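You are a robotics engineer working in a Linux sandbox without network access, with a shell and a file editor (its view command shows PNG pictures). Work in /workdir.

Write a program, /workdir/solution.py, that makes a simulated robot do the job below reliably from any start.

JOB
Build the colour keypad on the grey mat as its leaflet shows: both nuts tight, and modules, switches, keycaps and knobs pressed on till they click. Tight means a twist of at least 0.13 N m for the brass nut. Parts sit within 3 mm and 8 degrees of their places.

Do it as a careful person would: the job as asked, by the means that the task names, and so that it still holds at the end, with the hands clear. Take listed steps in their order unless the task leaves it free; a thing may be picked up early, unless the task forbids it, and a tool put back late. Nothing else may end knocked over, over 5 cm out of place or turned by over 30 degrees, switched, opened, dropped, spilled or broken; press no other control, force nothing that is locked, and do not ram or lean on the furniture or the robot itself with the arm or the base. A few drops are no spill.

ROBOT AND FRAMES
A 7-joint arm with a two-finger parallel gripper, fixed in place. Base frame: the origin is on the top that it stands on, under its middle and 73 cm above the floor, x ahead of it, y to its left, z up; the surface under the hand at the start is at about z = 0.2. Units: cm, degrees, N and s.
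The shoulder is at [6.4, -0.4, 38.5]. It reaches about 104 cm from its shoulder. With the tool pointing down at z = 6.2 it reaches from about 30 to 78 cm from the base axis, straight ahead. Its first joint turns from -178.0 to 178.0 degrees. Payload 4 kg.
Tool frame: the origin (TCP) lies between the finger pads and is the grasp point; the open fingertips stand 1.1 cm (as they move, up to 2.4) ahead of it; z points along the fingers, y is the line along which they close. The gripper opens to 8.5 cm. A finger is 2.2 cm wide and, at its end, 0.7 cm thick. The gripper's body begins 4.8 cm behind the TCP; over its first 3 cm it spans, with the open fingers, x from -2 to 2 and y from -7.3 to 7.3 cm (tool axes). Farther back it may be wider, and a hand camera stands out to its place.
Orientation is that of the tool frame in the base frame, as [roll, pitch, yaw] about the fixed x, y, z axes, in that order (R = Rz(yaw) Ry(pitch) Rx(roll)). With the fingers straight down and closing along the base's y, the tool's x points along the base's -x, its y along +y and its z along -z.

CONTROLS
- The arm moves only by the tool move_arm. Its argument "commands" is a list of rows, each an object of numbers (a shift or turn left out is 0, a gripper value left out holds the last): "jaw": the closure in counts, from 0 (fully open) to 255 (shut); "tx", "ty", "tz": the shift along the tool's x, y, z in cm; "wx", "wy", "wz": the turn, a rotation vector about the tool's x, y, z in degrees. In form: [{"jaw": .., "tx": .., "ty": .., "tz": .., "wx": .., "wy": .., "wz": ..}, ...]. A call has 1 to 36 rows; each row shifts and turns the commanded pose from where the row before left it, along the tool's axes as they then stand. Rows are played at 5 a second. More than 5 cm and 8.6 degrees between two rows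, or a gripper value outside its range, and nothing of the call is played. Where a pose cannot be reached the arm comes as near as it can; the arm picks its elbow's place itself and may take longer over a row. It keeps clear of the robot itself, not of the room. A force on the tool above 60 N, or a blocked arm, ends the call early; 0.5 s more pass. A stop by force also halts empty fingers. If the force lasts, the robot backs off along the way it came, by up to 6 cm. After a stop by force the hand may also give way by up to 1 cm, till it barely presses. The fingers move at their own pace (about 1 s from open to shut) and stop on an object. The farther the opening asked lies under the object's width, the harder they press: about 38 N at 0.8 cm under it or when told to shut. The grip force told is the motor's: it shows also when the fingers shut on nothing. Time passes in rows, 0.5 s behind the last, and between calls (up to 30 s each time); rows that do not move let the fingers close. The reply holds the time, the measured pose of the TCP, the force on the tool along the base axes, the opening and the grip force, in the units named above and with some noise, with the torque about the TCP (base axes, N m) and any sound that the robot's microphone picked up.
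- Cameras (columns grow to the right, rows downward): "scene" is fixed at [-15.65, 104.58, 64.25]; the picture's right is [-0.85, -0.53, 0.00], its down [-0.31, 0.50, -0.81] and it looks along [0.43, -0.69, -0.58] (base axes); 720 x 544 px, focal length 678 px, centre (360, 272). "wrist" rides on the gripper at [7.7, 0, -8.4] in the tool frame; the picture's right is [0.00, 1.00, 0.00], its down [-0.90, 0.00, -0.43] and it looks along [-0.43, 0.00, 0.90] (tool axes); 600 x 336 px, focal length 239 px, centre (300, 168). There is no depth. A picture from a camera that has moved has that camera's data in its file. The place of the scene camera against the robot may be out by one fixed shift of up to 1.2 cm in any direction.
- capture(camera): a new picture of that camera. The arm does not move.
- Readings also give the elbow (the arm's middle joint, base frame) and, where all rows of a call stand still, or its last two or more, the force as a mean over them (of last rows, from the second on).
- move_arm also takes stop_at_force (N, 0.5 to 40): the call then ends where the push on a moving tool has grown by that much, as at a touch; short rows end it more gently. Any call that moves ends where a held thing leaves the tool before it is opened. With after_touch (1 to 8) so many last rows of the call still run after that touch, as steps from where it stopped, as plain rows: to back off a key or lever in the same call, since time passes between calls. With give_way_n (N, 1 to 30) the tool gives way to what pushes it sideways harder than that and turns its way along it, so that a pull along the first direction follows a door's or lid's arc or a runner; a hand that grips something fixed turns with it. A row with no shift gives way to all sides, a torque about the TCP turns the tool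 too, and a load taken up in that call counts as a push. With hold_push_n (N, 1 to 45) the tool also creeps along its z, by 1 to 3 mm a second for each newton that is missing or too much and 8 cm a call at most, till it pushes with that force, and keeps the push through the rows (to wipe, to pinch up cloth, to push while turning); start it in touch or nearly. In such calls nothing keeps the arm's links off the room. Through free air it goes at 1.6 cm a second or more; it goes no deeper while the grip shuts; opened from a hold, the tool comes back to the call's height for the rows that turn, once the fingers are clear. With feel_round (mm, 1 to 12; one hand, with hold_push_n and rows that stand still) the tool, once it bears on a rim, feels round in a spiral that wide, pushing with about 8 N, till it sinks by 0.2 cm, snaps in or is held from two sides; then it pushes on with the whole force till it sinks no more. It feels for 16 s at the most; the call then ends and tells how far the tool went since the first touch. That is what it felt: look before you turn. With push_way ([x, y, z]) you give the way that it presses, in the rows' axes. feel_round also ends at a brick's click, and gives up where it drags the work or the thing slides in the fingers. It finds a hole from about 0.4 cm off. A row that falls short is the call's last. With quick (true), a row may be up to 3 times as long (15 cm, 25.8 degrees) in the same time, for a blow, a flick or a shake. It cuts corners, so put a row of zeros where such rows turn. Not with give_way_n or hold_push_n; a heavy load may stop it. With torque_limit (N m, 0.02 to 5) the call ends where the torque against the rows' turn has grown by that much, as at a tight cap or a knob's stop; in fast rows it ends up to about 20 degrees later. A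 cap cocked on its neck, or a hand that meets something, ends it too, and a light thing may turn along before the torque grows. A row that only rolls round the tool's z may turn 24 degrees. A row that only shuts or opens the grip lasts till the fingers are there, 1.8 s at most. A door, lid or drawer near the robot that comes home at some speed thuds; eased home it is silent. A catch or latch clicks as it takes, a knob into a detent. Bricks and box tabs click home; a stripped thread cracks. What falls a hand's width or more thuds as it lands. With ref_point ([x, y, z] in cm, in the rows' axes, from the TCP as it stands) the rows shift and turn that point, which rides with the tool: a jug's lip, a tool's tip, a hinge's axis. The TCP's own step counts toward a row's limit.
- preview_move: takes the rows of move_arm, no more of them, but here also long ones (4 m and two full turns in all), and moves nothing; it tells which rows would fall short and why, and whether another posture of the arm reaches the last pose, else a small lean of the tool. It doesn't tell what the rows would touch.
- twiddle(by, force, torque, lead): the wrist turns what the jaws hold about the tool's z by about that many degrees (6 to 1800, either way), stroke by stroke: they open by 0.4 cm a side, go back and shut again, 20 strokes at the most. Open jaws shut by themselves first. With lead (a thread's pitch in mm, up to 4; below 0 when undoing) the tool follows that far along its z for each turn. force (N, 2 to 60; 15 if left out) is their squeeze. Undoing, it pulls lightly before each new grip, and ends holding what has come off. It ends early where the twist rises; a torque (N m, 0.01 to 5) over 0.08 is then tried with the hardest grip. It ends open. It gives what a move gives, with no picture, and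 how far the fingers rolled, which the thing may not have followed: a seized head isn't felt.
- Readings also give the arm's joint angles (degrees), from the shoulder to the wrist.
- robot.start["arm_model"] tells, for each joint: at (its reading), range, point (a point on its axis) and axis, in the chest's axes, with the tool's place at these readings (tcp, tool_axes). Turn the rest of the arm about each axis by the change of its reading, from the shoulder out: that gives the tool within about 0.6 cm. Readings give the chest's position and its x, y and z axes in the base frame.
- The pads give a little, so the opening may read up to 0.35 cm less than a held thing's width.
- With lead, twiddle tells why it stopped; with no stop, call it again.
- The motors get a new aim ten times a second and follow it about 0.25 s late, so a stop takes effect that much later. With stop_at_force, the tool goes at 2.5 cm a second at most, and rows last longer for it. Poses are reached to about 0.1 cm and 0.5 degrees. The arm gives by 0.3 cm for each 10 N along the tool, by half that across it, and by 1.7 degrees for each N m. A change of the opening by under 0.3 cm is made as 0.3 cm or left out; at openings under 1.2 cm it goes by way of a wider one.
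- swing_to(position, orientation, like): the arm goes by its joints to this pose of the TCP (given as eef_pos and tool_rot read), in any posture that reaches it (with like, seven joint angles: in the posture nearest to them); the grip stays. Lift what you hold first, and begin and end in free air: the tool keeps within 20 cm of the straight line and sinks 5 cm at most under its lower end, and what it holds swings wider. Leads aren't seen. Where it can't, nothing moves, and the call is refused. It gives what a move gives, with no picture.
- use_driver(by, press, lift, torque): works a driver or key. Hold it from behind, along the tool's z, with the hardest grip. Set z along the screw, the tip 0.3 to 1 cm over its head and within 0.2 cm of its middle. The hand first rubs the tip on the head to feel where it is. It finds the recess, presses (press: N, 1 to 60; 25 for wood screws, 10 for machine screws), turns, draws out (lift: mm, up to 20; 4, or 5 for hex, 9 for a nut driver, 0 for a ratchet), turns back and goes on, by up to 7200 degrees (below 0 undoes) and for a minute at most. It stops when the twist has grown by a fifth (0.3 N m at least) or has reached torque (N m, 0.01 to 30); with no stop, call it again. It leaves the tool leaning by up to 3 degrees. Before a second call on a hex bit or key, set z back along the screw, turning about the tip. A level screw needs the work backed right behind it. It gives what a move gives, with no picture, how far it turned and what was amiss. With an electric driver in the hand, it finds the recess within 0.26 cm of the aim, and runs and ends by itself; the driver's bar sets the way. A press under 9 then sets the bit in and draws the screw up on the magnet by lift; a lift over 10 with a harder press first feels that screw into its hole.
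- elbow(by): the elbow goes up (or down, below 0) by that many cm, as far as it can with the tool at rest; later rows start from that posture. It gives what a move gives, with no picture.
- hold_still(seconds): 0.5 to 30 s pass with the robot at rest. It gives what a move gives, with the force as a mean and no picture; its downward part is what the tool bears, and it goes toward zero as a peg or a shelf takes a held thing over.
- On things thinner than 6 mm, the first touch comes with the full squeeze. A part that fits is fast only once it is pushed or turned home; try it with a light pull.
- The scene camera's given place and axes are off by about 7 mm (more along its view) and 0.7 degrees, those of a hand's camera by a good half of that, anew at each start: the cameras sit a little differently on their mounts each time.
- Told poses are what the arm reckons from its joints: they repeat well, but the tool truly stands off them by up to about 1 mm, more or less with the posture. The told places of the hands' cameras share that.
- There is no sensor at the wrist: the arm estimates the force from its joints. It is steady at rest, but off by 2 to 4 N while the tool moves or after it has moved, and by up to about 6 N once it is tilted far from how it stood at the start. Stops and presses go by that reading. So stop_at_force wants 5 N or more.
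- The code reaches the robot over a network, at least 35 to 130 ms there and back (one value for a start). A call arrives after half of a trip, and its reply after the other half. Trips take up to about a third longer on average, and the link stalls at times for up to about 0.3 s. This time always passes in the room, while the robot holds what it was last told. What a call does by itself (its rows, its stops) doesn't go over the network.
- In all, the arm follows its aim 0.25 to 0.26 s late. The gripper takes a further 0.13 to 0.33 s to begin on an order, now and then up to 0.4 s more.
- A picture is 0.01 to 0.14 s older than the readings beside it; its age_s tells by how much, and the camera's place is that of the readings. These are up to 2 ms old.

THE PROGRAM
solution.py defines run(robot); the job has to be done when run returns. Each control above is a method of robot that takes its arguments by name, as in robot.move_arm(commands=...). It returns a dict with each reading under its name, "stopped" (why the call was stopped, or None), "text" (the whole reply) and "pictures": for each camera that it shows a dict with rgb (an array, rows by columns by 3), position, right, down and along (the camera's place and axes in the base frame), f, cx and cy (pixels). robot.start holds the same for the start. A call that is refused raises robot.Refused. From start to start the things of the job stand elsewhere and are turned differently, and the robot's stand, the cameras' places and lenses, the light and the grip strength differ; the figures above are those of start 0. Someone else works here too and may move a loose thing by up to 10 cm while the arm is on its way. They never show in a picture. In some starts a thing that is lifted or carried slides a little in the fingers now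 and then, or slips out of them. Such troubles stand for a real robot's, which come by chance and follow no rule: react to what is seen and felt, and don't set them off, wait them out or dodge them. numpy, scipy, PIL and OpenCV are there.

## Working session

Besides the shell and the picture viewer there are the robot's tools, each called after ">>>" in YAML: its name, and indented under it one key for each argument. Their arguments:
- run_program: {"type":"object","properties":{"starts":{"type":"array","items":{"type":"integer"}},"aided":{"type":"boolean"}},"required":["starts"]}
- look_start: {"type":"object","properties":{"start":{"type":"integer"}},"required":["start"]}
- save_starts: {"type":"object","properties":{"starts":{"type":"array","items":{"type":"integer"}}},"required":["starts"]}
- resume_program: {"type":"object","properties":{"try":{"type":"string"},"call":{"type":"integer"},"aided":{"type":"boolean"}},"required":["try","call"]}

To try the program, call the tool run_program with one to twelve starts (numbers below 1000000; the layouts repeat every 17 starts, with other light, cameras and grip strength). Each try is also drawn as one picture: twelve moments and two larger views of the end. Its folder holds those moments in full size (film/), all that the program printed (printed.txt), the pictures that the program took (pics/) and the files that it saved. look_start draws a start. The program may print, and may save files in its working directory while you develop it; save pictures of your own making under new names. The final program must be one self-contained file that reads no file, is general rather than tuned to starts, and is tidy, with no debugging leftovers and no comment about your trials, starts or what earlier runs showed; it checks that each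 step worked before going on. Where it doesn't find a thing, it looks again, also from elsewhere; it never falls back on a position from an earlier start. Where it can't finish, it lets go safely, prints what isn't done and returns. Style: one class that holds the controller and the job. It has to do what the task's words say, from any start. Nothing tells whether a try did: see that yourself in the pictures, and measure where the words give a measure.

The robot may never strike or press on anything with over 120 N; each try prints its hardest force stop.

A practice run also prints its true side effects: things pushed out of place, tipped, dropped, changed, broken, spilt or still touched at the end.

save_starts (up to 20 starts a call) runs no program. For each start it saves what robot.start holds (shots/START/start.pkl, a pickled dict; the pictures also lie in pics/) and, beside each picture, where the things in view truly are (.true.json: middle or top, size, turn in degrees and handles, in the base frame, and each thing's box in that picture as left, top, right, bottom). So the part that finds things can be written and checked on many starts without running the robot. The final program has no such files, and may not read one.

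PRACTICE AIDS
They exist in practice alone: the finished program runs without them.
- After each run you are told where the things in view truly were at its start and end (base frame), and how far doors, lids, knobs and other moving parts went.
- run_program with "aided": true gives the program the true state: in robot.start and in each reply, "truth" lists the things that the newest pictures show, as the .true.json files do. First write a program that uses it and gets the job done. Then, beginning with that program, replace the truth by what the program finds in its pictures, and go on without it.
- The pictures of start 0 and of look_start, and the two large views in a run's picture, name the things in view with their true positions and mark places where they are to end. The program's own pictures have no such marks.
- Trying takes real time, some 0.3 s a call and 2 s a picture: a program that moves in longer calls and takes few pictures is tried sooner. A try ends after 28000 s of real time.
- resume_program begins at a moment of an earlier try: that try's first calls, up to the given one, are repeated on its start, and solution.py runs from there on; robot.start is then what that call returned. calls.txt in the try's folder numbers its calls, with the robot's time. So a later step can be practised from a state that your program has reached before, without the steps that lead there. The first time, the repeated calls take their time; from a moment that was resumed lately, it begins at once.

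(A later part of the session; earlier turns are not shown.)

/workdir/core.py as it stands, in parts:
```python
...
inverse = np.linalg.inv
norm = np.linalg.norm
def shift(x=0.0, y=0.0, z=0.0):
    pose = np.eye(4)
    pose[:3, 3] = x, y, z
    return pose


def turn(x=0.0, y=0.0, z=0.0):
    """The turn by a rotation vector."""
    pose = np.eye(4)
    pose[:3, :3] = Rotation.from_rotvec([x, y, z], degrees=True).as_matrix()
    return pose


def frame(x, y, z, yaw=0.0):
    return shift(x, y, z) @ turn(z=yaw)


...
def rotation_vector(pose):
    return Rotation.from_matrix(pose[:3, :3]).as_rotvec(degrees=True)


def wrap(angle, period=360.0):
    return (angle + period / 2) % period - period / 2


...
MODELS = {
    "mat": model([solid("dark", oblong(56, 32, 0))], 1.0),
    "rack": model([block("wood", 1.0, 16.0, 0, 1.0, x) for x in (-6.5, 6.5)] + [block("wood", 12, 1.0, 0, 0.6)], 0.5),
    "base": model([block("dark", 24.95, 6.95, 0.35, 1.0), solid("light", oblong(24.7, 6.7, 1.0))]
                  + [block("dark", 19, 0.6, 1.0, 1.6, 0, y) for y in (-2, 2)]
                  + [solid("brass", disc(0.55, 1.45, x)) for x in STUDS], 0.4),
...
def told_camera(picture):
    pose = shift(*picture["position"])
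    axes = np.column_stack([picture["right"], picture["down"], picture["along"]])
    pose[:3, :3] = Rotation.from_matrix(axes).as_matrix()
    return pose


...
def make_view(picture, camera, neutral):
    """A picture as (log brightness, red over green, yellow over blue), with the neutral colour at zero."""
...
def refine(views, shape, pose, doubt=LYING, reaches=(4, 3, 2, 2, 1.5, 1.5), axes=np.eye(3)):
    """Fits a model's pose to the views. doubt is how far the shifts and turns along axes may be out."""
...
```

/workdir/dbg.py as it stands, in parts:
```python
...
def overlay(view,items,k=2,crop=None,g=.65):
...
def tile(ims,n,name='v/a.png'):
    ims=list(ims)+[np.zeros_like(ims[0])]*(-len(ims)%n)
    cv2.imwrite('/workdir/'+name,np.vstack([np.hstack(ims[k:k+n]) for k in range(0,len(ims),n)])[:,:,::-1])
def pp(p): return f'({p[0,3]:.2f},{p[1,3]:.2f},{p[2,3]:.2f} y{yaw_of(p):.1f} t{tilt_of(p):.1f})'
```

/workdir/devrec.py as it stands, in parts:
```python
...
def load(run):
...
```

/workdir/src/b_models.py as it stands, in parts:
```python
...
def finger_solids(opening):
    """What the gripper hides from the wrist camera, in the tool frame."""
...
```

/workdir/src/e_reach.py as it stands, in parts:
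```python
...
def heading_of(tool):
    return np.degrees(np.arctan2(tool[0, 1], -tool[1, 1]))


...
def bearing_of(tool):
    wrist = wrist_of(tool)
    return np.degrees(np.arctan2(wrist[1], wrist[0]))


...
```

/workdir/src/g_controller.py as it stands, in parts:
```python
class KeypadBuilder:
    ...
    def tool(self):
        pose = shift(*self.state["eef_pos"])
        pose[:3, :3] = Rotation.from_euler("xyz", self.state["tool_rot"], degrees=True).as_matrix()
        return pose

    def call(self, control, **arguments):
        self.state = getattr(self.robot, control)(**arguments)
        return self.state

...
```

```bash
cd /workdir; cat src/e_reach.py src/f_trouble.py src/g_controller.py
```

```text
# ------------------------------------------------------------------------------------ arm and room

SHOULDER = np.array([6.0, 0.0, 38.5])
HAND_LENGTH = 30.95
STRETCH = (27.0, 72.0)
PEDESTAL = (frame(0, 3.5, 0), np.array([-12, -17.5, 6.0]), np.array([12, 17.5, 10.5]))
COLUMN = (np.eye(4), np.array([-10, -7, 0.0]), np.array([11, 7, 45.0]))
ROBOT_SOLIDS = [block("dark", 24, 35, 6, 10.5, 0, 3.5), drum("dark", 12, 0, 6), drum("dark", 9, 10, 45)]
LEAFLET_FOOT, LEAFLET_SLOPE = 17.3, np.radians(60)
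MAT_HALF = np.array([28.0, 16.0])
OTHER_KIT = ((np.array([-45, -14, 0]), np.array([-31.8, 8, 5.5])), (np.array([-90, -14, 0]), np.array([-39, 16, 15])))
HOVER = 6.3
JAW_OPENINGS = ((0.0, 0.48, 1.12, 1.84, 2.52, 3.52, 5.24, 6.84, 8.52), (255, 240, 220, 200, 180, 150, 100, 50, 0))


def upright(position, heading):
    """The tool pose with the fingers straight down and the camera's side toward the heading."""
    return frame(*position, heading) @ turn(x=180)


def heading_of(tool):
    return np.degrees(np.arctan2(tool[0, 1], -tool[1, 1]))


def wrist_of(tool):
    """The middle of the wrist, from the shoulder."""
    return tool[:3, 3] - HAND_LENGTH * tool[:3, 2] - SHOULDER


def bearing_of(tool):
    wrist = wrist_of(tool)
    return np.degrees(np.arctan2(wrist[1], wrist[0]))


def in_reach(tool):
    return STRETCH[0] <= norm(wrist_of(tool)) <= STRETCH[1]


def leaned(tool, pivot, axis, angle):
    return shift(*pivot) @ turn(*(axis * angle)) @ shift(*-np.asarray(pivot)) @ tool


def backed(tool, distance):
    return tool @ shift(z=-distance)


def squared(grip):
    """A part's pose in the tool frame once the fingers have centred it and turned its faces flat against them."""
    across = np.sign(grip[1, 1]) * np.array([0.0, 1.0, 0.0])
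    swing = np.cross(grip[:3, 1], across)
    middle = carry(grip, (0, 0, 0.7))
    swing = np.degrees(np.arcsin(min(norm(swing), 1))) * unit(swing)
    return shift(middle[0], 0, middle[2]) @ turn(*swing) @ shift(*-middle) @ grip


def strung(outlines, count):
    """Points strung evenly along the sides of some outlines."""
    return np.vstack([outline + share * (np.roll(outline, 1, 0) - outline)
                      for outline in outlines for share in np.arange(count) / count])


@cache
def hand_points(opening):
    """Points on the outside of the fingers, the gripper, the camera and the wrist, in the tool frame."""
    tip, half = fingertip(opening), opening / 2
    fingers = [oblong(2.2, thick, tip - back, 0, side * (half + thick / 2))
               for side in (-1, 1) for back, thick in ((0, 0.7), (0.8, 0.75), (2.2, 1.3))]
    body = [oblong(3.2, 2.2, tip - 4.0, 0, side * (half + 1.1)) for side in (-1, 1)]
    body += [oblong(4, 2 * max(half + 3.1, 5.5), z) for z in (-4.0, -7.8)]
    body += [oblong(4, 4.5, z, 8.2) for z in (-7.5, -12)] + [oblong(4, 4.5, -13, -8)]
    body += [disc(4.8, z)[::2] for z in (-9, -15, -22, -30)]
    return np.vstack([strung(fingers, 5), strung(body, 2)])


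@cache
def bulk_points(kind):
    """Points on the outside of a part, in its own frame."""
    outlines = [outline for body in PARTS[kind].bulk for outline in np.split(body.corners, 2)]
    return strung(outlines, 5 if kind in SMALL else 30)


def box_distance(points, pose, low, high):
    """The signed distance of each point from a box."""
    outside = np.abs(carry(inverse(pose), points) - (low + high) / 2) - (high - low) / 2
    return norm(outside.clip(0), axis=1) + outside.max(1).clip(max=0)


class Trouble(Exception):
    """A step went wrong."""


class KeypadBuilder:
    """Drives the arm and builds the keypad."""

    def __init__(self, robot):
        self.robot = robot
        self.state = robot.start
        self.aim = self.tool()
        self.opening = self.state["grip_width"]
        nominal = heading_of(self.aim) - bearing_of(self.aim)
        self.roll = self.state["joint angles"][6] + wrap(nominal - self.state["joint angles"][6])
        self.told_mount = inverse(self.aim) @ told_camera(robot.start["pictures"]["wrist"])
        self.mount = self.told_mount
        self.neutral = neutral_colour(robot.start["pictures"]["wrist"]["rgb"])
        self.mat = None
        self.things = []
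        self.held = None

    # ---- moving

    def tool(self):
        pose = shift(*self.state["eef_pos"])
        pose[:3, :3] = Rotation.from_euler("xyz", self.state["tool_rot"], degrees=True).as_matrix()
        return pose

    def call(self, control, **arguments):
        self.state = getattr(self.robot, control)(**arguments)
        return self.state

    def rows_along(self, path):
        rows = []
        for start, end in zip([self.aim, *path], path):
            step = inverse(start) @ end
            rows.append(dict(zip(("tx", "ty", "tz", "wx", "wy", "wz"),
                                 np.r_[step[:3, 3], rotation_vector(step)].tolist())))
        return rows

    def play(self, path, opening=None, **options):
        """Moves through a list of poses; tells whether it came to the end without a stop."""
        for first in range(0, len(path), 36):
            piece = path[first:first + 36]
            rows = self.rows_along(piece)
            if opening is not None:
                self.opening = opening
                rows[0]["jaw"] = float(np.interp(opening, *JAW_OPENINGS))
            self.call("move_arm", commands=rows, **options)
            stopped = bool(self.state["stopped"])
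            for pose in piece + [self.tool()]:
                self.roll += wrap(heading_of(pose) - bearing_of(pose) - self.roll)
            self.aim = self.tool() if stopped or "hold_push_n" in options else piece[-1]
            if stopped:
                return False
        return True

    def roll_at(self, goal):
        """How far the wrist would stand rolled from its middle at a pose."""
        roll = wrap(heading_of(goal) - bearing_of(goal))
        other = roll - np.sign(roll) * 360
        return other if abs(other) < 190 and abs(other - self.roll) < abs(roll - self.roll) else roll

    def line(self, start, goal, stride=4.5, sweep=None):
        """Poses on the straight way between two poses; sweep is the turn about the vertical."""
        first, last = heading_of(start), heading_of(goal)
        sweep = wrap(last - first) if sweep is None else sweep
        lean = rotation_vector(inverse(turn(z=-first) @ start) @ turn(z=-last) @ goal)
        way = goal[:3, 3] - start[:3, 3]
        count = int(max(1, np.ceil(norm(way) / stride), np.ceil((abs(sweep) + norm(lean)) / 8)))
        return [nudged(start, np.r_[way * share, 0, 0, sweep * share]) @ turn(*(lean * share))
                for share in np.arange(1, count + 1) / count]

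    def glide(self, goal, opening=None, stride=4.5, rest=0, **options):
        return self.play(self.line(self.aim, goal, stride) + [goal] * rest, opening, **options)

    def route(self, goal, height):
        """Up to a height of the TCP, across within reach, and down to the goal."""
        def raised(pose):
            return shift(z=max(0.0, height - pose[2, 3])) @ pose
        sweep = self.roll_at(goal) - self.roll + wrap(bearing_of(goal) - bearing_of(self.aim))
        sweep += wrap(heading_of(goal) - heading_of(self.aim) - sweep)
        across = self.line(raised(self.aim), raised(goal), 4.0, sweep)
        for index, pose in enumerate(across[:-1]):
            wrist = wrist_of(pose)
            radius = np.sqrt(max(np.clip(norm(wrist), *STRETCH) ** 2 - wrist[2] ** 2, 0))
            across[index] = shift(*(unit(wrist[:2]) * radius - wrist[:2])) @ pose
        path = [self.aim]
        for pose in [raised(self.aim), *across, goal]:
            if not np.allclose(pose, path[-1], atol=1e-4):
                path += self.line(path[-1], pose, 4.9)
        return path[1:]

    def travel(self, goal, opening=None, rest=2):
        """Goes to a pose by the lowest route that clears everything."""
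        lowest = HOVER + fingertip(self.state["grip_width"] if opening is None else opening)
        routes = []
        for height in (lowest, lowest + 4, lowest + 9, lowest + 16):
            path = self.route(goal, height)
            room = min((self.room(pose, self.state["grip_width"]) for pose in path if pose[2, 3] > lowest - 0.01), default=9)
            routes.append((room, path))
            if room > 1.0:
                break
        if not self.play(max(routes, key=lambda entry: entry[0])[1] + [goal] * rest, opening):
            raise Trouble(f"the arm was stopped on its way: {self.state['stopped']}")

    def clearance(self, points, ignore=()):
        """The least distance from some points to the room and the things in it."""
        if self.mat is None:
            return np.inf
        on_mat = carry(inverse(self.mat), points)
        leaflet = (LEAFLET_FOOT - on_mat[:, 1]) * np.sin(LEAFLET_SLOPE) + on_mat[:, 2] * np.cos(LEAFLET_SLOPE)
        boxes = [PEDESTAL, COLUMN] + [(self.mat, *box) for box in OTHER_KIT]
        low, high = points.min(0) - 4, points.max(0) + 4
        for thing in self.things:
            near = thing.kind not in SMALL or np.all((low < thing.pose[:3, 3]) & (thing.pose[:3, 3] < high))
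            if near and not any(thing is other for other in ignore):
                boxes += [(thing.pose, *box) for box in PARTS[thing.kind].boxes]
        return min(leaflet.min(), *(box_distance(points, *box).min() for box in boxes))

    def room(self, tool, opening, ignore=()):
        """The clearance of the hand and what it holds."""
        points = hand_points(round(opening, 1))
        if self.held:
            points = np.vstack([points, carry(self.held.grip, bulk_points(self.held.kind))])
        return self.clearance(carry(tool, points), ignore)

    def floor_at(self, point):
        return MAT_TOP if np.all(np.abs(carry(inverse(self.mat), point)[:2]) < MAT_HALF) else 0.0

    # ---- looking

    def look(self):
        picture = self.robot.capture(camera="wrist")["pictures"]["wrist"]
        tool = told_camera(picture) @ inverse(self.told_mount)
        view = make_view(picture, tool @ self.mount, self.neutral)
        view.tool = tool
        view.blockers = [(tool, finger_solids(self.state["grip_width"]))]
        return view

    def behind(self, view, things):
        """The view with what some things hide left out."""
        return SimpleNamespace(**{**vars(view), "blockers": view.blockers + [
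            (thing.pose, PARTS[thing.kind].bulk) for thing in things]})

    def viewpoint(self, target, distance, heading, pitch=12.0):
        """A pose from which the camera looks down on a point, leaning only as far as it has to."""
        tool = upright((0, 0, 0), heading) @ turn(y=pitch)
        sight = self.mount[:3, 3] + distance * np.array([-np.sin(np.radians(12)), 0, np.cos(np.radians(12))])
        tool = shift(*(target - carry(tool, sight))) @ tool
        axis = np.cross(UP, unit(np.append(target[:2] - SHOULDER[:2], 0)))
        for angle in sorted(range(-44, 45, 4), key=abs):
            pose = leaned(tool, target, axis, angle)
            low = carry(pose, hand_points(round(self.opening, 1)))[:, 2].min()
            if in_reach(pose) and low > HOVER - 1 and self.room(pose, self.opening) > 1.5:
                return pose
        return None

    def look_at(self, target, distance, headings, pitch=12.0):
        for heading in headings:
            pose = self.viewpoint(np.asarray(target, float), distance, heading, pitch)
            if pose is not None:
                self.travel(pose)
                return self.look()
        return None
```

```bash
cd /workdir; cat src/h_survey.py src/i_hand.py src/z_run.py build.sh; cat exp1.py
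```

```text
    # ---- taking stock

    def take_mat(self, pose):
        """Keeps the mat's frame with its y toward the leaflet, which stands on the side away from the robot."""
        self.mat = pose if carry(inverse(pose), SHOULDER)[1] < 0 else pose @ turn(z=180)

    def views_of_the_table(self):
        """First the scene camera's picture, then pictures from high above, all round the robot."""
        picture = self.robot.start["pictures"]["scene"]
        yield [make_view(picture, told_camera(picture), neutral_colour(picture["rgb"]))]
        views = []
        for bearing in range(-100, 101, 40):
            self.travel(turn(z=bearing) @ upright((48, 0, 40), 0) @ turn(y=22))
            views.append(self.look())
        yield views

    def find_mat(self):
        for views in self.views_of_the_table():
            self.take_mat(scan(views, MODELS["mat"], MAT_TOP, (15, 0), 65, 1.5, range(180), True).pose)
            yaw = yaw_of(self.mat)
            view = self.look_at(carry(self.mat, (0, 4, 0)), 46, [yaw + 90])
            if view:
                found = scan([view], MODELS["mat"], MAT_TOP, self.mat[:2, 3], 6, 2.5, yaw + np.arange(-5, 6), True)
                self.take_mat(refine([view], MODELS["mat"], found.pose).pose)
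                if found.score > 0.15:
                    spots = project(view, carry(self.mat, MODELS["mat"].point * 0.8))
                    self.neutral = np.median(sample(cv2.blur(view.picture["rgb"], (5, 5)), spots[None])[0], axis=0)
                    return
            self.mat = None
        raise Trouble("the grey mat was not found")

    def survey(self, rows=(-18, -3.5, 11), columns=(-22, 0, 22)):
        heading, views = yaw_of(self.mat) + 90, []
        for index, across in enumerate(rows):
            for along in columns[::(-1) ** index]:
                views.append(self.look_at(carry(self.mat, (along, across, 0)), 23, [heading, heading + 180]))
        return [view for view in views if view]

    def search(self, views, kind, middle, within, heights):
        """The likeliest pose of a large part that lies at one of some heights, or None."""
        found = max((scan(views, OUTLINES[kind], z, middle, within, 3.5, range(0, PARTS[kind].period, 2))
                     for z in heights), key=lambda entry: entry.score)
        return refine(views, MODELS[kind], found.pose).pose if found.score > PARTS[kind].chance else None

    def calibrate_camera(self, plate):
        """Finds how the wrist camera sits, from views of the plate; gives the plate's pose."""
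        radial = np.degrees(np.arctan2(plate[1, 3], plate[0, 3] - SHOULDER[0]))
        views = [self.look_at(carry(plate, (along, 0, 0.3)), 18.5, [radial + heading], pitch)
                 for along, heading, pitch in ((-4, -100, 0), (-4, 0, 20), (4, 0, -12), (4, 100, 0))]
        views = [view for view in views if view]
        if len(views) < 3:
            return None
        rough = calibrate(views, self.told_mount, plate, 1.0)
        level = RACK_TOP if rough.plate[2, 3] > 0.7 else MAT_TOP
        fit = calibrate(views, rough.mount, shift(z=level - rough.plate[2, 3]) @ rough.plate, 1e-3)
        if fit.support < 0.4:
            return None
        self.mount = fit.mount
        return fit.plate

    def take_stock(self):
        self.find_mat()
        for _ in range(3):
            views = self.survey()
            plate = self.search(views, "plate", self.mat[:2, 3], 36, [RACK_TOP])
            if plate is not None and (plate := self.calibrate_camera(plate)) is not None:
                break
        else:
            raise Trouble("the plate was not found")
        for view in views:
            view.camera = view.tool @ self.mount
        self.take_mat(refine(views, MODELS["mat"], self.mat, reaches=(12, 10, 8, 6, 4, 3, 2)).pose)
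        self.things = [SimpleNamespace(kind="plate", pose=plate)]
        for kind, heights in (("board", [RACK_TOP, MAT_TOP]), ("base", [MAT_TOP]), ("rack", [MAT_TOP])):
            middle, within = (self.mat[:2, 3], 11) if kind == "rack" else (self.mat[:2, 3], 38)
            pose = self.search([self.behind(view, self.things) for view in views], kind, middle, within, heights)
            if pose is not None:
                self.things.append(SimpleNamespace(kind=kind, pose=pose))
        for view in views:
            self.note_parts(view, unproject(view, view.centre - (0, 40), 0), 24)

    def on_our_side(self, point):
        """Whether a point lies where this kit's parts can: not under the robot, the leaflet or the other kit."""
        along, across, _ = carry(inverse(self.mat), point)
        other_kit = along < -31 and across > -17
        return not other_kit and across < LEAFLET_FOOT and norm(point[:2]) > 13 and abs(along) < 45 and across > -36

    def note_parts(self, view, middle, within):
        """Adds what a view shows of small parts round a point to the evidence for each of them."""
        view = self.behind(view, [thing for thing in self.things if thing.kind not in SMALL])
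        view.blockers.append((np.eye(4), ROBOT_SOLIDS))
        marks = [mark for mark in blobs(view, middle, within + 1.5) if self.on_our_side(mark.point)]
        fits = []
        for mark in marks:
            for kind in SMALL:
                if norm(mark.colour[1:] - PARTS[kind].hue) < 0.42:
                    poses = [frame(*mark.point[:2], self.floor_at(mark.point), yaw)
                             for yaw in range(0, PARTS[kind].period, 10 if PARTS[kind].period > 15 else 15)]
                    fit = locate(view, kind, poses, PARTS[kind].width / 2.4)
                    if fit and fit.score > 0.2:
                        fits.append(fit)
        fits.sort(key=lambda fit: -fit.score)
        for fit in fits:
            fit.merit = max(fit.score - PARTS[fit.kind].chance, -0.03)
        for fit in fits:
            if any(other.kind not in KEYS and other.kind != fit.kind and apart(other.pose, fit.pose) < 1.7
                   and other.merit > (0 if fit.kind in KEYS else max(fit.merit, 0)) for other in fits):
                fit.merit = -0.15
        kept = []
        for thing in self.things:
            if thing.kind in SMALL:
                same = [fit for fit in fits if fit.kind == thing.kind and apart(fit.pose, thing.pose) < 1.2]
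                fits = [fit for fit in fits if not any(fit is other for other in same)]
                if same:
                    thing.merit += same[0].merit
                    thing.pose, thing.score = same[0].pose, same[0].score
                elif norm(thing.pose[:2, 3] - middle[:2]) < within and in_sight(
                        view, carry(thing.pose, oblong(2, 2, 0.9))).all():
                    if all(norm(mark.point[:2] - thing.pose[:2, 3]) > 1.7 for mark in marks):
                        continue
                    thing.merit, thing.score = thing.merit - 0.2, 0.0
            if thing.kind not in SMALL or thing.merit > 0:
                kept.append(thing)
        for fit in fits:
            if fit.merit > 0 and not any(
                    fit.kind == thing.kind and apart(fit.pose, thing.pose) < 1.2 for thing in kept):
                kept.append(fit)
        self.things = kept

    # ---- picking up and putting down

    def namesakes(self, thing):
        """A thing and every other guess at what lies in its place."""
        return [other for other in self.things if other is thing
                or thing.kind in SMALL and other.kind in SMALL and apart(other.pose, thing.pose) < 1.5]

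    def grasp_options(self, thing):
        """Ways to take a thing, the handiest first."""
        entry, options = PARTS[thing.kind], []
        small = thing.kind in SMALL
        for spin in range(0, 360, min(entry.period, 180)):
            pose = thing.pose @ turn(z=spin)
            heading = np.degrees(np.arctan2(-pose[0, 1], pose[1, 1]))
            for along in [0] if small else np.arange(-10, 10.1, 0.5):
                centre = carry(pose, (along, 0, entry.grip + 0.5))
                straight = upright(centre + UP * (fingertip(entry.width) - 0.5), heading)
                for lean in range(-36, 37, 6):
                    tool = leaned(straight, centre, straight[:3, 1], lean)
                    lowest = carry(tool, oblong(2.2, entry.width, fingertip(entry.width)))[:, 2].min()
                    tool = tool @ shift(z=min(0, lowest - self.floor_at(centre) - 0.05) / -tool[2, 2])
                    if in_reach(tool) and in_reach(backed(tool, 5)):
                        roll = self.roll_at(tool)
                        cost = 0.5 * abs(lean) + 8 * bool(lean) + 2 * abs(along) + abs(roll) / 60
                        options += [SimpleNamespace(tool=tool, opening=min(entry.width + 2 * gap, 8.5), spin=spin,
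                                                    lean=lean, along=along, cost=cost + extra)
                                    for gap, extra in ((0.7, 0), (0.35, 3))]
        return sorted(options, key=lambda option: option.cost)

    def plan_grasp(self, thing):
        """The handiest way to take a thing that keeps the hand clear of the others, or None."""
        ignore, best = self.namesakes(thing), None
        for option in self.grasp_options(thing)[:400]:
            option.room = min(self.room(backed(option.tool, back), option.opening, ignore) - 0.1 * back
                              for back in (0, 1.2, 2.5, 5))
            if option.room > 0.25:
                return option
            if option.room > (best.room if best else -0.1):
                best = option
        return best

    def approach(self, tool, opening=None):
        """Goes to where the fingertips wait over a pose, and looks."""
        tips = carry(tool, (0, 0, fingertip(self.opening if opening is None else opening)))
        self.travel(backed(tool, max(HOVER - tips[2], 2.0) / -tool[2, 2]), opening)
        return self.look()

    def close_in(self, goal, force=9.0):
        """Goes straight to a pose, feeling for anything in the way; tells whether it got there."""
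        return self.glide(goal, stride=0.5, rest=1, stop_at_force=force)

    def set_opening(self, opening):
        self.play([self.aim], opening)

    def check_place(self, thing, view):
        """Corrects a thing's pose by a view; tells whether it is still there."""
        if thing.kind in SMALL:
            self.note_parts(view, thing.pose[:3, 3], 6.5)
            return any(thing is other for other in self.things) and thing.score > PARTS[thing.kind].chance - 0.08
        fit = refine([view], MODELS[thing.kind], thing.pose, reaches=(6, 4, 3, 2, 1.5, 1.5))
        if fit.support > 0.35:
            thing.pose = fit.pose
            self.note_parts(view, thing.pose[:3, 3], 9)
        return fit.support > 0.35

    def pick_up(self, thing):
        """Takes a thing and lifts it clear; gives the grasp used, or None if the thing was not as expected."""
        entry = PARTS[thing.kind]
        for _ in range(3):
            plan = self.plan_grasp(thing)
            if plan is None:
                raise Trouble(f"there is no room to take the {thing.kind}")
            before = thing.pose
            if not self.check_place(thing, self.approach(plan.tool, plan.opening)):
                return None
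            turned = wrap(yaw_of(thing.pose) - yaw_of(before), entry.period)
            thing.pose = thing.pose @ turn(z=yaw_of(before) + (turned if entry.period > 15 else 0) - yaw_of(thing.pose))
            plan.tool = thing.pose @ inverse(before) @ plan.tool
            room = min(self.room(backed(plan.tool, back), plan.opening, self.namesakes(thing)) for back in (0, 2))
            if apart(thing.pose, before) < 0.8 and abs(yaw_of(inverse(before) @ thing.pose)) < 8 \
                    and room > min(plan.room, 0.25) - 0.15:
                break
        else:
            return None
        above = self.aim
        self.glide(backed(plan.tool, 2.2))
        arrived = self.close_in(plan.tool)
        if arrived:
            self.set_opening(0.0 if entry.width < 2.5 else entry.width - 1.5)
        if not arrived or abs(self.state["grip_width"] - entry.width + 0.1) > 0.4:
            self.set_opening(plan.opening)
            self.glide(above)
            return None
        pose = thing.pose @ turn(z=plan.spin if entry.period < 180 else 0)
        thing.grip = squared(inverse(self.tool()) @ pose)
        gone = self.namesakes(thing)
        self.things = [other for other in self.things if not any(other is one for one in gone)]
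        self.held = thing
        self.glide(backed(self.aim, norm(above[:3, 3] - self.aim[:3, 3])), stride=1.5)
        return plan


def run(robot):
    KeypadBuilder(robot).build()
#!/bin/bash
cd /workdir; cat src/[a-d]_*.py > core.py; cat src/[a-z]_*.py > full.py
import sys; sys.path.insert(0,'/workdir')
from dbg import *
from devrec import Rec
def inhand(b,r,view,doubt):
    h=b.held; p=view.tool@h.grip
    f=refine([view],MODELS[h.kind],p,doubt,axes=view.tool[:3,:3]); g=inverse(view.tool)@f.pose
    r.P('inhand',h.kind,round(f.support,2),round(likeness(view,MODELS[h.kind],f.pose),2),'d',g[:3,3]-h.grip[:3,3],rotation_vector(g@inverse(h.grip)))
    return g
def err(b,goal):
    t=b.tool(); return np.r_[t[:3,3]-goal[:3,3],rotation_vector(t@inverse(goal))]
def run(robot):
    r=Rec(robot); b=KeypadBuilder(r)
    try:
        b.take_stock(); r.P([(t.kind,pp(t.pose)) for t in b.things])
        get=lambda k:max((t for t in b.things if t.kind==k),key=lambda t:getattr(t,'merit',0))
        base=get('base'); hd=yaw_of(base.pose)
        V=[b.look_at(carry(base.pose,(x,0,1)),17,[hd-90,hd+90],0) for x in (-5,5)]
        f=refine(V,MODELS['base'],base.pose); base.pose=f.pose; r.P('base',f.support,pp(f.pose))
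        K=base.pose if abs(wrap(hd-yaw_of(get('board').pose)))<90 else base.pose@turn(z=180)
        for kind,z,rel in (('board',1.6,.1),('plate',2.2,.3)):
            t=get(kind); plan=b.pick_up(t); r.P('picked',kind,plan and (plan.along,plan.lean,plan.room))
            seat=K@shift(z=z); goal=seat@inverse(t.grip)
            b.travel(shift(z=4)@goal); v=b.look()
            t.grip=inhand(b,r,v,(.5,.1,.2,1,3,1)); goal=seat@inverse(t.grip)
            b.glide(shift(z=(3.3 if kind=='board' else 3.9)-z+.4)@goal,rest=2); r.P('err',err(b,goal)); b.look()
            ok=b.glide(shift(z=rel)@goal,stride=.15,rest=2,stop_at_force=6); r.P('ok',ok,'err',err(b,goal)); b.look()
            b.set_opening(7.2); b.held=None; b.glide(shift(z=4)@b.aim,rest=2); v=b.look()
            f=refine([v],MODELS[kind],seat,FREE); r.P('placed',f.support,pp(inverse(K)@f.pose))
        K=refine([v],MODELS['plate'],K@shift(z=2.2)).pose@shift(z=-2.2)
        b.things=[t for t in b.things if t.kind!='base']+[SimpleNamespace(kind='keypad',pose=K)]
        pickle.dump((K,b.things,b.mat,b.mount,b.told_mount,b.neutral),open('state.pkl','wb'))
        t=get('nut'); plan=b.pick_up(t); r.P('picked nut',plan and (plan.lean,plan.room))
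        seat=min((K@frame(STUDS[0],0,2.5,a) for a in (90,-90)),key=lambda s:abs(b.roll_at(s@inverse(t.grip))))
        b.travel(shift(z=2.5)@seat@inverse(t.grip)); v=b.look(); inhand(b,r,v,(.3,.02,.1,.5,3,.01))
        f=refine([v],MODELS['plate'],K@shift(z=2.2)); r.P('keypad',f.support,pp(inverse(K)@f.pose))
        goal=seat@inverse(t.grip)
        b.glide(shift(z=1.1)@goal,rest=2); r.P('err',err(b,goal))
        ok=b.glide(goal,stride=.06,rest=2,stop_at_force=6); r.P('ok',ok,'err',err(b,goal)); b.look()
        for i in range(3):
            o=b.call('twiddle',by=360,force=15,torque=.17,lead=1.0); r.P(o['text'][:600]); r.P('err',err(b,goal)); b.look()
    except Trouble as e: print('trouble',e)
```

```bash
cd /workdir; cat dbg.py devrec.py data.py show.py t_stock.py; ls runs; ls runs/009_start4 runs/009_start4/*/ | head -80
```

```text
from full import *
import pickle,json,time
np.set_printoptions(precision=2,suppress=True,linewidth=200)
def gam(a,g=.65): return (255*(a/255.)**g).astype(np.uint8)
def overlay(view,items,k=2,crop=None,g=.65):
    im=cv2.resize(gam(view.picture['rgb'],g),None,fx=k,fy=k,interpolation=cv2.INTER_CUBIC)
    for it in items:
        n,pose=it[:2]; e=visible_edges(view,MODELS[n] if isinstance(n,str) else n,pose)
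        for p,nn in zip(e.pixel*k-.5,e.normal):
            t=np.array([-nn[1],nn[0]])*k*.6
            cv2.line(im,tuple(np.round((p-t)*16).astype(int).tolist()),tuple(np.round((p+t)*16).astype(int).tolist()),(255,0,255),1,cv2.LINE_AA,4)
        if len(it)>2 and len(e.pixel): cv2.putText(im,it[2],tuple(int(a) for a in e.pixel.min(0)*k),0,.45,(255,255,0),1)
    if crop is not None:
        u,v,w,h=crop; im=cv2.getRectSubPix(im,(w*k,h*k),(float(u*k),float(v*k)))
    return im
def tile(ims,n,name='v/a.png'):
    ims=list(ims)+[np.zeros_like(ims[0])]*(-len(ims)%n)
    cv2.imwrite('/workdir/'+name,np.vstack([np.hstack(ims[k:k+n]) for k in range(0,len(ims),n)])[:,:,::-1])
def pp(p): return f'({p[0,3]:.2f},{p[1,3]:.2f},{p[2,3]:.2f} y{yaw_of(p):.1f} t{tilt_of(p):.1f})'
import pickle,time,numpy as np,sys,cv2
SKIP=('stopped','text','time','eef_pos','tool_rot','contact_force','wrist_torque','grip_width','gripper_force','joint angles','elbow',"joints allow a turn about the tool's z of",'chest position','chest axes','truth','pictures','arm_model')
class Rec:
    def __init__(s,r):
        s.r=r; s.start=r.start; s.Refused=r.Refused; s.f=open('log.txt','w'); s.pk=open('rec.pkl','wb'); s.n=0; s.t0=time.time(); s.truth=r.start.get('truth')
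        pickle.dump(('start',{},r.start),s.pk)
    def P(s,*a): print(*a,file=s.f,flush=True)
    def __getattr__(s,name):
        fn=getattr(s.r,name)
        def call(**kw):
            o=fn(**kw); s.n+=1
            if o.get('truth'): s.truth=o['truth']
            q=dict(o); q['pictures']={c:{**{k:v for k,v in p.items() if k!='rgb'},'png':cv2.imencode('.png',p['rgb'])[1]} for c,p in o.get('pictures',{}).items()}
            pickle.dump((name,kw,q),s.pk); s.pk.flush()
            a={k:(round(v,2) if isinstance(v,float) else v) for k,v in kw.items() if k!='commands'}
            if 'eef_pos' in o:
                s.P(f"#{s.n} {name[:4]}{len(kw.get('commands',''))}",a or '',o['eef_pos'],o['tool_rot'],'F',o['contact_force'],'Tz',o['wrist_torque'][2],'w',o['grip_width'],o['gripper_force'],o['stopped'] or '',{k:v for k,v in o.items() if k not in SKIP and k!='mean force'} or '','j',[round(j) for j in o['joint angles']],f"t{o['time']} r{time.time()-s.t0:.0f}")
            else: s.P(f'#{s.n} {name}',o['text'] if name!='capture' else '')
            return o
        return call
def load(run):
    import cv2,glob
    f=open(run+'/rec.pkl','rb'); out=[]
    while True:
        try: out.append(pickle.load(f))
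        except EOFError: break
    files={c:sorted(glob.glob(f'{run}/pics/*_{c}.png'),key=lambda s:int(s.split('/')[-1].split('_')[0]))[1:] for c in ('wrist','scene')}
    for i,(n,kw,o) in enumerate(out):
        if n=='capture':
            for c,p in o['pictures'].items():
                if 'png' in p: p['rgb']=cv2.imdecode(p['png'],1)
                else: p['rgb']=cv2.imread(files[c].pop(0))[:,:,::-1].copy()
    return out
from dbg import *
from devrec import load
def survey_data(run):
    L=load('runs/'+run); S=pickle.load(open(f'runs/{run}/state.pkl','rb')); st=L[0][2]
    tool=shift(*st['eef_pos']); tool[:3,:3]=Rotation.from_euler('xyz',st['tool_rot'],degrees=True).as_matrix()
    told=inverse(tool)@told_camera(st['pictures']['wrist']); V=[]
    for n,kw,o in L:
        if n=='capture' and 'wrist' in o['pictures']:
            p=o['pictures']['wrist']; t=told_camera(p)@inverse(told)
            v=make_view(p,t@S['mount'],S['neutral']); v.tool=t; v.blockers=[(t,finger_solids(8.5))]; V.append(v)
    S['V']=V; S['start']=st
    return S
RUNS={0:'006_start0',2:'006_start2',4:'007_start4',6:'007_start6',7:'007_start7',8:'007_start8',9:'007_start9',**{k:f'008_start{k}' for k in (1,3,5,10,11,12,13,14,15,16)}}
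def truth(k):
    return json.load(open(f'shots/{k}/pics/000_scene.true.json'))['things']
def ortho(V,mat,z,scale=14,u=(-38,42),v=(-32,19)):
    X,Y=np.meshgrid(np.arange(*u,1/scale),np.arange(v[1],v[0],-1/scale))
    G=carry(mat,np.dstack([X,Y,np.full_like(X,z-.2)])); acc=0;W=0
    for w in V:
        seen=in_sight(w,G.reshape(-1,3)).reshape(X.shape)
        ray=unit(G-w.camera[:3,3]); wt=seen*ray[...,2]**24/norm(G-w.camera[:3,3],axis=2)**2
        acc=acc+wt[...,None]*sample(w.picture['rgb'].astype(np.float32),project(w,G)); W=W+wt
    return (acc/np.maximum(W,1e-20)[...,None]).astype(np.uint8)
from data import *
import sys
L=load('runs/'+sys.argv[1]); a=sys.argv[2:]
if len(a)==1 and '-' in a[0]:
    lo,hi=map(int,a[0].split('-')); I=[i for i in range(lo,min(hi+1,len(L))) if L[i][0]=='capture']
else: I=list(map(int,a))
ims=[]
for i in I:
    im=gam(L[i][2]['pictures']['wrist']['rgb']).copy(); cv2.putText(im,str(i),(3,18),0,.7,(255,255,0),2); ims.append(im)
tile(ims,3 if len(ims)>4 else 2)
from data import *
import sys
class Fake:
    def __init__(s,st): s.start=st
for k in map(int,sys.argv[1:]):
    S=survey_data(RUNS[k]); V=S['V'][1:10]; b=KeypadBuilder(Fake(S['start'])); b.mat=S['mat']; b.mount=S['mount']; T=truth(k)
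    b.things=[SimpleNamespace(kind='plate',pose=S['plate'])]; out=[]
    for kind, heights in (("board", [RACK_TOP, MAT_TOP]), ("base", [MAT_TOP]), ("rack", [MAT_TOP])):
        W=[b.behind(v,b.things) for v in V]
        f=max((scan(W,OUTLINES[kind],z,b.mat[:2,3],11 if kind=='rack' else 38,3.5,range(0,PARTS[kind].period,2)) for z in heights),key=lambda e:e.score)
        r=refine(W,MODELS[kind],f.pose); b.things.append(SimpleNamespace(kind=kind,pose=r.pose))
        out.append(f"{kind} {f.score:.2f} {r.support:.2f} "+(pp(inverse(b.mat)@r.pose) if kind=='rack' else f"{norm(r.pose[:2,3]-T[kind=='board']['centre'][:2]):.1f}"))
    pickle.dump(b.things,open(f'runs/{RUNS[k]}/large.pkl','wb'))
    for v in V: b.note_parts(v,unproject(v,v.centre-(0,40),0),24)
    print(k,' | '.join(out))
    print('   ',' '.join(kind+':'+','.join(f'{t.merit*10:.0f}' for t in sorted((t for t in b.things if t.kind==kind),key=lambda t:-t.merit)) for kind in SMALL))
002_start0
003_start0
004_start13
005_start3
006_start0
006_start2
007_start1
007_start10
007_start11
007_start12
007_start14
007_start3
007_start4
007_start5
007_start6
007_start7
007_start8
007_start9
008_start1
008_start10
008_start11
008_start12
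008_start13
008_start14
008_start15
008_start16
008_start3
008_start5
009_start4
010_start0
runs/009_start4:
calls.txt
film
film.png
log.txt
pics
printed.txt
rec.pkl
solution.py
state.pkl

runs/009_start4/film/:
00_0s.png
01_11s.png
02_17s.png
03_30s.png
04_43s.png
05_64s.png
06_75s.png
07_80s.png
08_91s.png
09_103s.png
10_111s.png
11_141s.png

runs/009_start4/pics/:
000_scene.json
000_scene.png
000_wrist.json
000_wrist.png
003_wrist.json
003_wrist.png
005_wrist.json
005_wrist.png
008_wrist.json
008_wrist.png
010_wrist.json
010_wrist.png
012_wrist.json
012_wrist.png
015_wrist.json
015_wrist.png
017_wrist.json
017_wrist.png
019_wrist.json
019_wrist.png
022_wrist.json
022_wrist.png
024_wrist.json
024_wrist.png
027_wrist.json
027_wrist.png
030_wrist.json
030_wrist.png
032_wrist.json
032_wrist.png
035_wrist.json
035_wrist.png
038_wrist.json
038_wrist.png
040_wrist.json
040_wrist.png
043_wrist.json
043_wrist.png
050_wrist.json
050_wrist.png
052_wrist.json
052_wrist.png
055_wrist.json
055_wrist.png
058_wrist.json
058_wrist.png
060_wrist.json
060_wrist.png
068_wrist.json
068_wrist.png
070_wrist.json
070_wrist.png
073_wrist.json
073_wrist.png
```

View /workdir/start0/pics/000_scene.png

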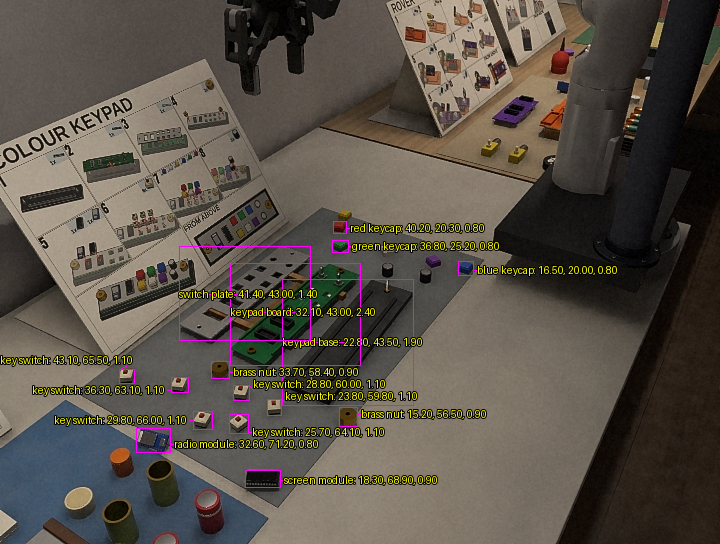

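```bash
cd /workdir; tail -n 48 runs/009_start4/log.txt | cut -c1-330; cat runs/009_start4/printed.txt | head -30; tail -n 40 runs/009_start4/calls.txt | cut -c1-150
```

```text
wrist_torque: [-0.1, 0.11, -0.04]
grip_width: 0.0
gripper_force: 23.8
joint angles: [21.3, 55.0, -7.6, 90.9, 11.0, 35.0, -29.8]
elbow: [38.3, 12.0, 62.68]
chest position: [-0.01, 0.01, 38.48]
chest axes: [[1.0, 0.0, 0.0], [0.0, 1.0, 0.0], [0.0, 0.0, 1.0]]
fingers rolled: 130.0
strokes: 2
stopped: the grip shut on nothing
err [ 0.12  0.17  0.53 -0.06  0.13 50.04]
#75 capture 
#76 twid0 {'by': 360, 'force': 15, 'torque': 0.17, 'lead': 1.0} [52.69, 22.73, 6.03] [179.9, 0.1, 4.9] F [0.5, 0.3, -0.7] Tz -0.03 w 0.0 24.4 the jaws are shut, and hold nothing {'fingers rolled': 0.0, 'strokes': 0} j [21, 55, -8, 91, 11, 35, -30] t138.9 r100
time: 138.9
eef_pos: [52.69, 22.73, 6.03]
tool_rot: [179.9, 0.1, 4.9]
contact_force: [0.5, 0.3, -0.7]
mean force: [0.47, 0.25, -0.74]
wrist_torque: [-0.12, 0.11, -0.03]
grip_width: 0.0
gripper_force: 24.4
joint angles: [21.3, 55.0, -7.6, 90.9, 11.0, 35.0, -29.8]
elbow: [38.3, 12.0, 62.68]
chest position: [-0.01, 0.01, 38.48]
chest axes: [[1.0, 0.0, 0.0], [0.0, 1.0, 0.0], [0.0, 0.0, 1.0]]
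fingers rolled: 0.0
strokes: 0
stopped: the jaws are shut, and hold nothing
err [ 0.12  0.17  0.53 -0.06  0.13 50.04]
#77 capture 
#78 twid0 {'by': 360, 'force': 15, 'torque': 0.17, 'lead': 1.0} [52.69, 22.73, 6.03] [179.9, 0.1, 4.9] F [0.5, 0.2, -0.8] Tz -0.03 w 0.0 24.0 the jaws are shut, and hold nothing {'fingers rolled': 0.0, 'strokes': 0} j [21, 55, -8, 91, 11, 35, -30] t141.1 r102
time: 141.1
eef_pos: [52.69, 22.73, 6.03]
tool_rot: [179.9, 0.1, 4.9]
contact_force: [0.5, 0.2, -0.8]
mean force: [0.47, 0.24, -0.74]
wrist_torque: [-0.1, 0.12, -0.03]
grip_width: 0.0
gripper_force: 24.0
joint angles: [21.3, 55.0, -7.6, 90.9, 11.0, 35.0, -29.8]
elbow: [38.3, 12.0, 62.68]
chest position: [-0.01, 0.01, 38.48]
chest axes: [[1.0, 0.0, 0.0], [0.0, 1.0, 0.0], [0.0, 0.0, 1.0]]
fingers rolled: 0.0
strokes: 0
stopped: the jaws are shut, and hold nothing
err [ 0.12  0.17  0.53 -0.06  0.13 50.04]
#79 capture 
40 76.9 s capture
41 78.2 s move_arm
42 78.3 s capture
43 80.2 s move_arm
44 80.3 s capture
45 81.5 s move_arm
46 82.8 s move_arm
47 82.9 s capture
48 85.2 s move_arm
49 85.3 s capture
50 86.6 s move_arm
51 88.4 s move_arm
52 89.8 s move_arm
53 91.2 s move_arm
54 93.8 s move_arm
55 93.9 s capture
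56 95.2 s move_arm
57 95.3 s capture
58 96.5 s move_arm
59 96.7 s capture
60 97.9 s move_arm
61 99.1 s move_arm
62 99.2 s capture
63 101.5 s move_arm
64 101.6 s capture
65 103.1 s move_arm
66 104.9 s move_arm
67 106.3 s move_arm
68 107.7 s move_arm
69 111.1 s move_arm
70 111.2 s capture
71 112.5 s move_arm
72 115.4 s move_arm
73 115.5 s capture
74 136.6 s twiddle
75 136.7 s capture
76 138.9 s twiddle
77 139.0 s capture
78 141.1 s twiddle
79 141.2 s capture
```

```bash
cd /workdir; python3 -c "
from devrec import load
L=load('runs/009_start4')
for i,(n,kw,o) in enumerate(L):
    if n=='twiddle' or (n=='move_arm' and o['stopped']): print(i,n,o['text'][:900]); print('---')
"; cat shots/4/pics/000_scene.true.json | head -c 1500
```

```text
43 move_arm time: 80.2
eef_pos: [44.72, 14.96, 5.64]
tool_rot: [-179.6, 0.9, 44.7]
contact_force: [0.2, 1.2, 0.6]
wrist_torque: [-0.49, 0.14, -0.07]
grip_width: 5.81
gripper_force: 30.1
joint angles: [10.6, 50.2, -15.0, 111.5, 30.3, 23.2, -4.1]
elbow: [37.82, 5.42, 65.51]
joints allow a turn about the tool's z of: [260.0, -210.0]
chest position: [-0.01, 0.01, 38.48]
chest axes: [[1.0, 0.0, 0.0], [0.0, 1.0, 0.0], [0.0, 0.0, 1.0]]
stopped in row 6: the force on the tool changed by as much as was asked; the commanded pose now lies on the row's line, as far along as the tool got
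---
58 move_arm time: 96.5
eef_pos: [44.55, 14.85, 6.27]
tool_rot: [-179.6, 1.6, 44.8]
contact_force: [0.6, 1.8, 1.1]
wrist_torque: [-0.31, 0.04, -0.04]
grip_width: 5.81
gripper_force: 29.5
joint angles: [10.4, 49.5, -15.5, 111.3, 29.6, 24.8, -3.5]
elbow: [37.5, 5.21, 65.91]
joints allow a turn about the tool's z of: [260.0, -210.0]
chest position: [-0.01, 0.01, 38.48]
chest axes: [[1.0, 0.0, 0.0], [0.0, 1.0, 0.0], [0.0, 0.0, 1.0]]
stopped in row 3: the force on the tool changed by as much as was asked; the commanded pose now lies on the row's line, as far along as the tool got
---
72 move_arm time: 115.4
eef_pos: [52.65, 22.61, 6.3]
tool_rot: [-179.9, -0.2, -45.1]
contact_force: [1.2, -0.7, 1.6]
wrist_torque: [-0.03, 0.29, 0.03]
grip_width: 2.03
gripper_force: 29.8
joint angles: [26.9, 54.0, 1.9, 91.7, -2.4, 34.3, -68.9]
elbow: [36.6, 14.92, 63.2]
joints allow a turn about the tool's z of: [150.0, -300.0]
chest position: [-0.01, 0.01, 38.48]
chest axes: [[1.0, 0.0, 0.0], [0.0, 1.0, 0.0], [0.0, 0.0, 1.0]]
stopped in row 11: the force on the tool changed by as much as was asked; the commanded pose now lies on the row's line, as far along as the tool got
---
74 twiddle time: 136.6
eef_pos: [52.69, 22.73, 6.03]
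tool_rot: [179.9, 0.1, 4.9]
contact_force: [0.5, 0.2, -0.7]
mean force: [0.46, 0.24, -0.72]
wrist_torque: [-0.1, 0.11, -0.04]
grip_width: 0.0
gripper_force: 23.8
joint angles: [21.3, 55.0, -7.6, 90.9, 11.0, 35.0, -29.8]
elbow: [38.3, 12.0, 62.68]
chest position: [-0.01, 0.01, 38.48]
chest axes: [[1.0, 0.0, 0.0], [0.0, 1.0, 0.0], [0.0, 0.0, 1.0]]
fingers rolled: 130.0
strokes: 2
stopped: the grip shut on nothing
---
76 twiddle time: 138.9
eef_pos: [52.69, 22.73, 6.03]
tool_rot: [179.9, 0.1, 4.9]
contact_force: [0.5, 0.3, -0.7]
mean force: [0.47, 0.25, -0.74]
wrist_torque: [-0.12, 0.11, -0.03]
grip_width: 0.0
gripper_force: 24.4
joint angles: [21.3, 55.0, -7.6, 90.9, 11.0, 35.0, -29.8]
elbow: [38.3, 12.0, 62.68]
chest position: [-0.01, 0.01, 38.48]
chest axes: [[1.0, 0.0, 0.0], [0.0, 1.0, 0.0], [0.0, 0.0, 1.0]]
fingers rolled: 0.0
strokes: 0
stopped: the jaws are shut, and hold nothing
---
78 twiddle time: 141.1
eef_pos: [52.69, 22.73, 6.03]
tool_rot: [179.9, 0.1, 4.9]
contact_force: [0.5, 0.2, -0.8]
mean force: [0.47, 0.24, -0.74]
wrist_torque: [-0.1, 0.12, -0.03]
grip_width: 0.0
gripper_force: 24.0
joint angles: [21.3, 55.0, -7.6, 90.9, 11.0, 35.0, -29.8]
elbow: [38.3, 12.0, 62.68]
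chest position: [-0.01, 0.01, 38.48]
chest axes: [[1.0, 0.0, 0.0], [0.0, 1.0, 0.0], [0.0, 0.0, 1.0]]
fingers rolled: 0.0
strokes: 0
stopped: the jaws are shut, and hold nothing
---
{"time_s": 0.0, "things": [{"name": "keypad base", "centre": [45.3, 15.5, 1.9], "size": [25.0, 7.0, 3.3], "yaw": -135.0, "tilt": 0, "foot_top_z": [0.2, 3.5], "box": [258, 257, 409, 411]}, {"name": "keypad board", "centre": [53.9, 7.6, 2.4], "size": [23.6, 5.8, 2.3], "yaw": -136.0, "tilt": 0, "foot_top_z": [1.2, 3.5], "box": [189, 231, 331, 361]}, {"name": "switch plate", "centre": [59.7, 1.1, 1.4], "size": [23.6, 5.8, 0.3], "yaw": -135.0, "tilt": 0, "foot_top_z": [1.2, 1.5], "box": [142, 206, 284, 328]}, {"name": "brass nut", "centre": [62.4, 24.5, 0.9], "size": [2.1, 2.1, 1.4], "yaw": 162.0, "tilt": 0, "foot_top_z": [0.2, 1.6], "box": [202, 399, 222, 419]}, {"name": "brass nut", "centre": [45.1, 24.5, 0.8], "size": [2.1, 2.1, 1.4], "yaw": 53.0, "tilt": 11, "foot_top_z": [-0.1, 1.7], "box": [345, 374, 363, 393]}, {"name": "radio module", "centre": [62.6, 32.5, 0.9], "size": [1.9, 3.6, 1.3], "yaw": -10.0, "tilt": 0, "foot_top_z": [0.2, 1.5], "box": [206, 453, 226, 486]}, {"name": "screen module", "centre": [74.8, 18.3, 0.9], "size": [1.9, 3.6, 1.3], "yaw": -40.0, "tilt": 0, "foot_top_z": [0.2, 1.5], "box": [89, 370, 121, 400]}, {"name": "key switch", "centre": [67.7, 19.5, 1.1], "size": [1.6, 1.6, 1.7], "yaw": 75.0, "tilt": 0, "foot_top_z": [0.2, 1.9], "box": [157, 375, 173, 391]}, {"name": "key switch", "centre": [59.5, 28.3, 1.1], "size": [1.6, 1.6, 1.7], "yaw": 151.0, "tilt": 0, "foot_top_z": [0.2, 1.9], "box": [230, 424, 248, 442]}, {"name": "key switch", "centre": [69.7, 
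```

```bash
cd /workdir; python3 - <<'E'
import re
s=open('src/g_controller.py').read()
old=s[s.index("            stopped = bool(self.state[\"stopped\"])"):s.index("    def roll_at")]
new='''            stopped = bool(self.state["stopped"])
            way = [self.aim, *piece]
            for pose in piece + [self.tool()]:
                self.roll += wrap(heading_of(pose) - bearing_of(pose) - self.roll)
            if "hold_push_n" in options:
                self.aim = self.tool()
            elif stopped:
                self.aim = nearest_on(way, self.tool()) if "row's line" in self.state["text"] else self.tool()
            else:
                self.aim = piece[-1]
            if stopped:
                return False
        return True

    def align(self, goal, within=0.035, lever=1.0):
        """Makes the last short way to a pose in free air, as exactly as the arm can; lever weighs the turn."""
        for _ in range(3):
            self.call("swing_to", position=goal[:3, 3].tolist(), like=list(self.state["joint angles"]),
                      orientation=Rotation.from_matrix(goal[:3, :3]).as_euler("xyz", degrees=True).tolist())
            self.aim = goal
            error = inverse(goal) @ self.tool()
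            if norm(error[:2, 3]) + lever * abs(error[1, 0]) < within:
                break

'''
s=s.replace(old,new)
open('src/g_controller.py','w').write(s)
s=open('src/e_reach.py').read()
s=s.replace('''def squared(grip):''','''def nearest_on(way, pose):
    """The pose nearest to a given one on the straight pieces between some poses."""
    def offset(other):
        step = inverse(pose) @ other
        return np.r_[step[:3, 3], rotation_vector(step) / 10]

    offsets = np.array([offset(other) for other in way])
    steps = np.diff(offsets, axis=0)
    shares = np.clip(-np.sum(offsets[:-1] * steps, 1) / np.maximum(np.sum(steps ** 2, 1), 1e-12), 0, 1)
    index = norm(offsets[:-1] + shares[:, None] * steps, axis=1).argmin()
    step = inverse(way[index]) @ way[index + 1]
    return way[index] @ shift(*(step[:3, 3] * shares[index])) @ turn(*(rotation_vector(step) * shares[index]))


def squared(grip):''')
open('src/e_reach.py','w').write(s)
E
./build.sh
cat > t_base2.py <<'E'
from data import *
L=load('runs/009_start4'); S=pickle.load(open('runs/009_start4/state.pkl','rb'))
K,things,mat,mount,told,neutral=S
def view(i,w=8.5):
    p=L[i][2]['pictures']['wrist']; t=told_camera(p)@inverse(told)
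    v=make_view(p,t@mount,neutral); v.tool=t; v.blockers=[(t,finger_solids(w))]; return v
I=[i for i in range(len(L)) if L[i][0]=='capture']; print(I)
V=[view(i) for i in I[14:16]]
p0=frame(45.3,15.3,.2,-135)
for dx in np.arange(-.9,1,.3):
    f=refine(V,MODELS['base'],p0@shift(dx)); print(round(dx,1),round(f.support,2),pp(f.pose))
best=max((refine(V,MODELS['base'],p0@shift(dx)) for dx in np.arange(-.9,1,.3)),key=lambda f:f.support)
tile([overlay(v,[('base',best.pose)]) for v in V],1)
E
python3 t_base2.py; grep -n "base\|placed\|inhand" runs/009_start4/log.txt | cut -c1-200
```

```text
[2, 4, 6, 8, 10, 12, 14, 16, 18, 20, 22, 24, 26, 28, 30, 32, 34, 40, 42, 44, 47, 49, 55, 57, 59, 62, 64, 70, 73, 75, 77, 79]
-0.9 0.64 (45.84,16.07,0.20 y-135.1 t0.0)
-0.6 0.65 (45.60,15.83,0.20 y-135.1 t0.0)
-0.3 0.74 (45.19,15.43,0.20 y-135.1 t0.0)
-0.0 0.74 (45.17,15.40,0.20 y-135.1 t0.0)
0.3 0.73 (45.15,15.38,0.20 y-135.1 t0.0)
0.6 0.65 (44.75,14.98,0.20 y-135.1 t0.0)
0.9 0.64 (44.52,14.76,0.20 y-135.1 t0.0)
29:[('plate', '(59.50,1.04,1.20 y-135.1 t0.0)'), ('board', '(53.72,7.51,1.20 y-135.8 t0.0)'), ('base', '(44.84,15.04,0.20 y44.9 t0.0)'), ('rack', '(56.10,4.41,0.20 y45.0 t0.0)'), ('nut', '(44.89,24.46
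34:base 0.6566403374685776 (44.83,15.07,0.20 y44.9 t0.0)
44:inhand board 0.5 0.32 d [ 0.04 -0.03 -0.13] [-0.56  1.54 -0.08]
54:placed 0.20739142555313952 (-0.02,-0.02,2.12 y0.1 t4.6)
64:inhand plate 0.86 0.83 d [ 0.17 -0.03  0.06] [-0.26  0.26 -0.01]
74:placed 0.2764423730038674 (-0.07,0.05,2.49 y-0.1 t5.2)
84:inhand nut 0.38 0.19 d [ 0.02 -0.   -0.01] [-0.01  0.66 -0.  ]
```

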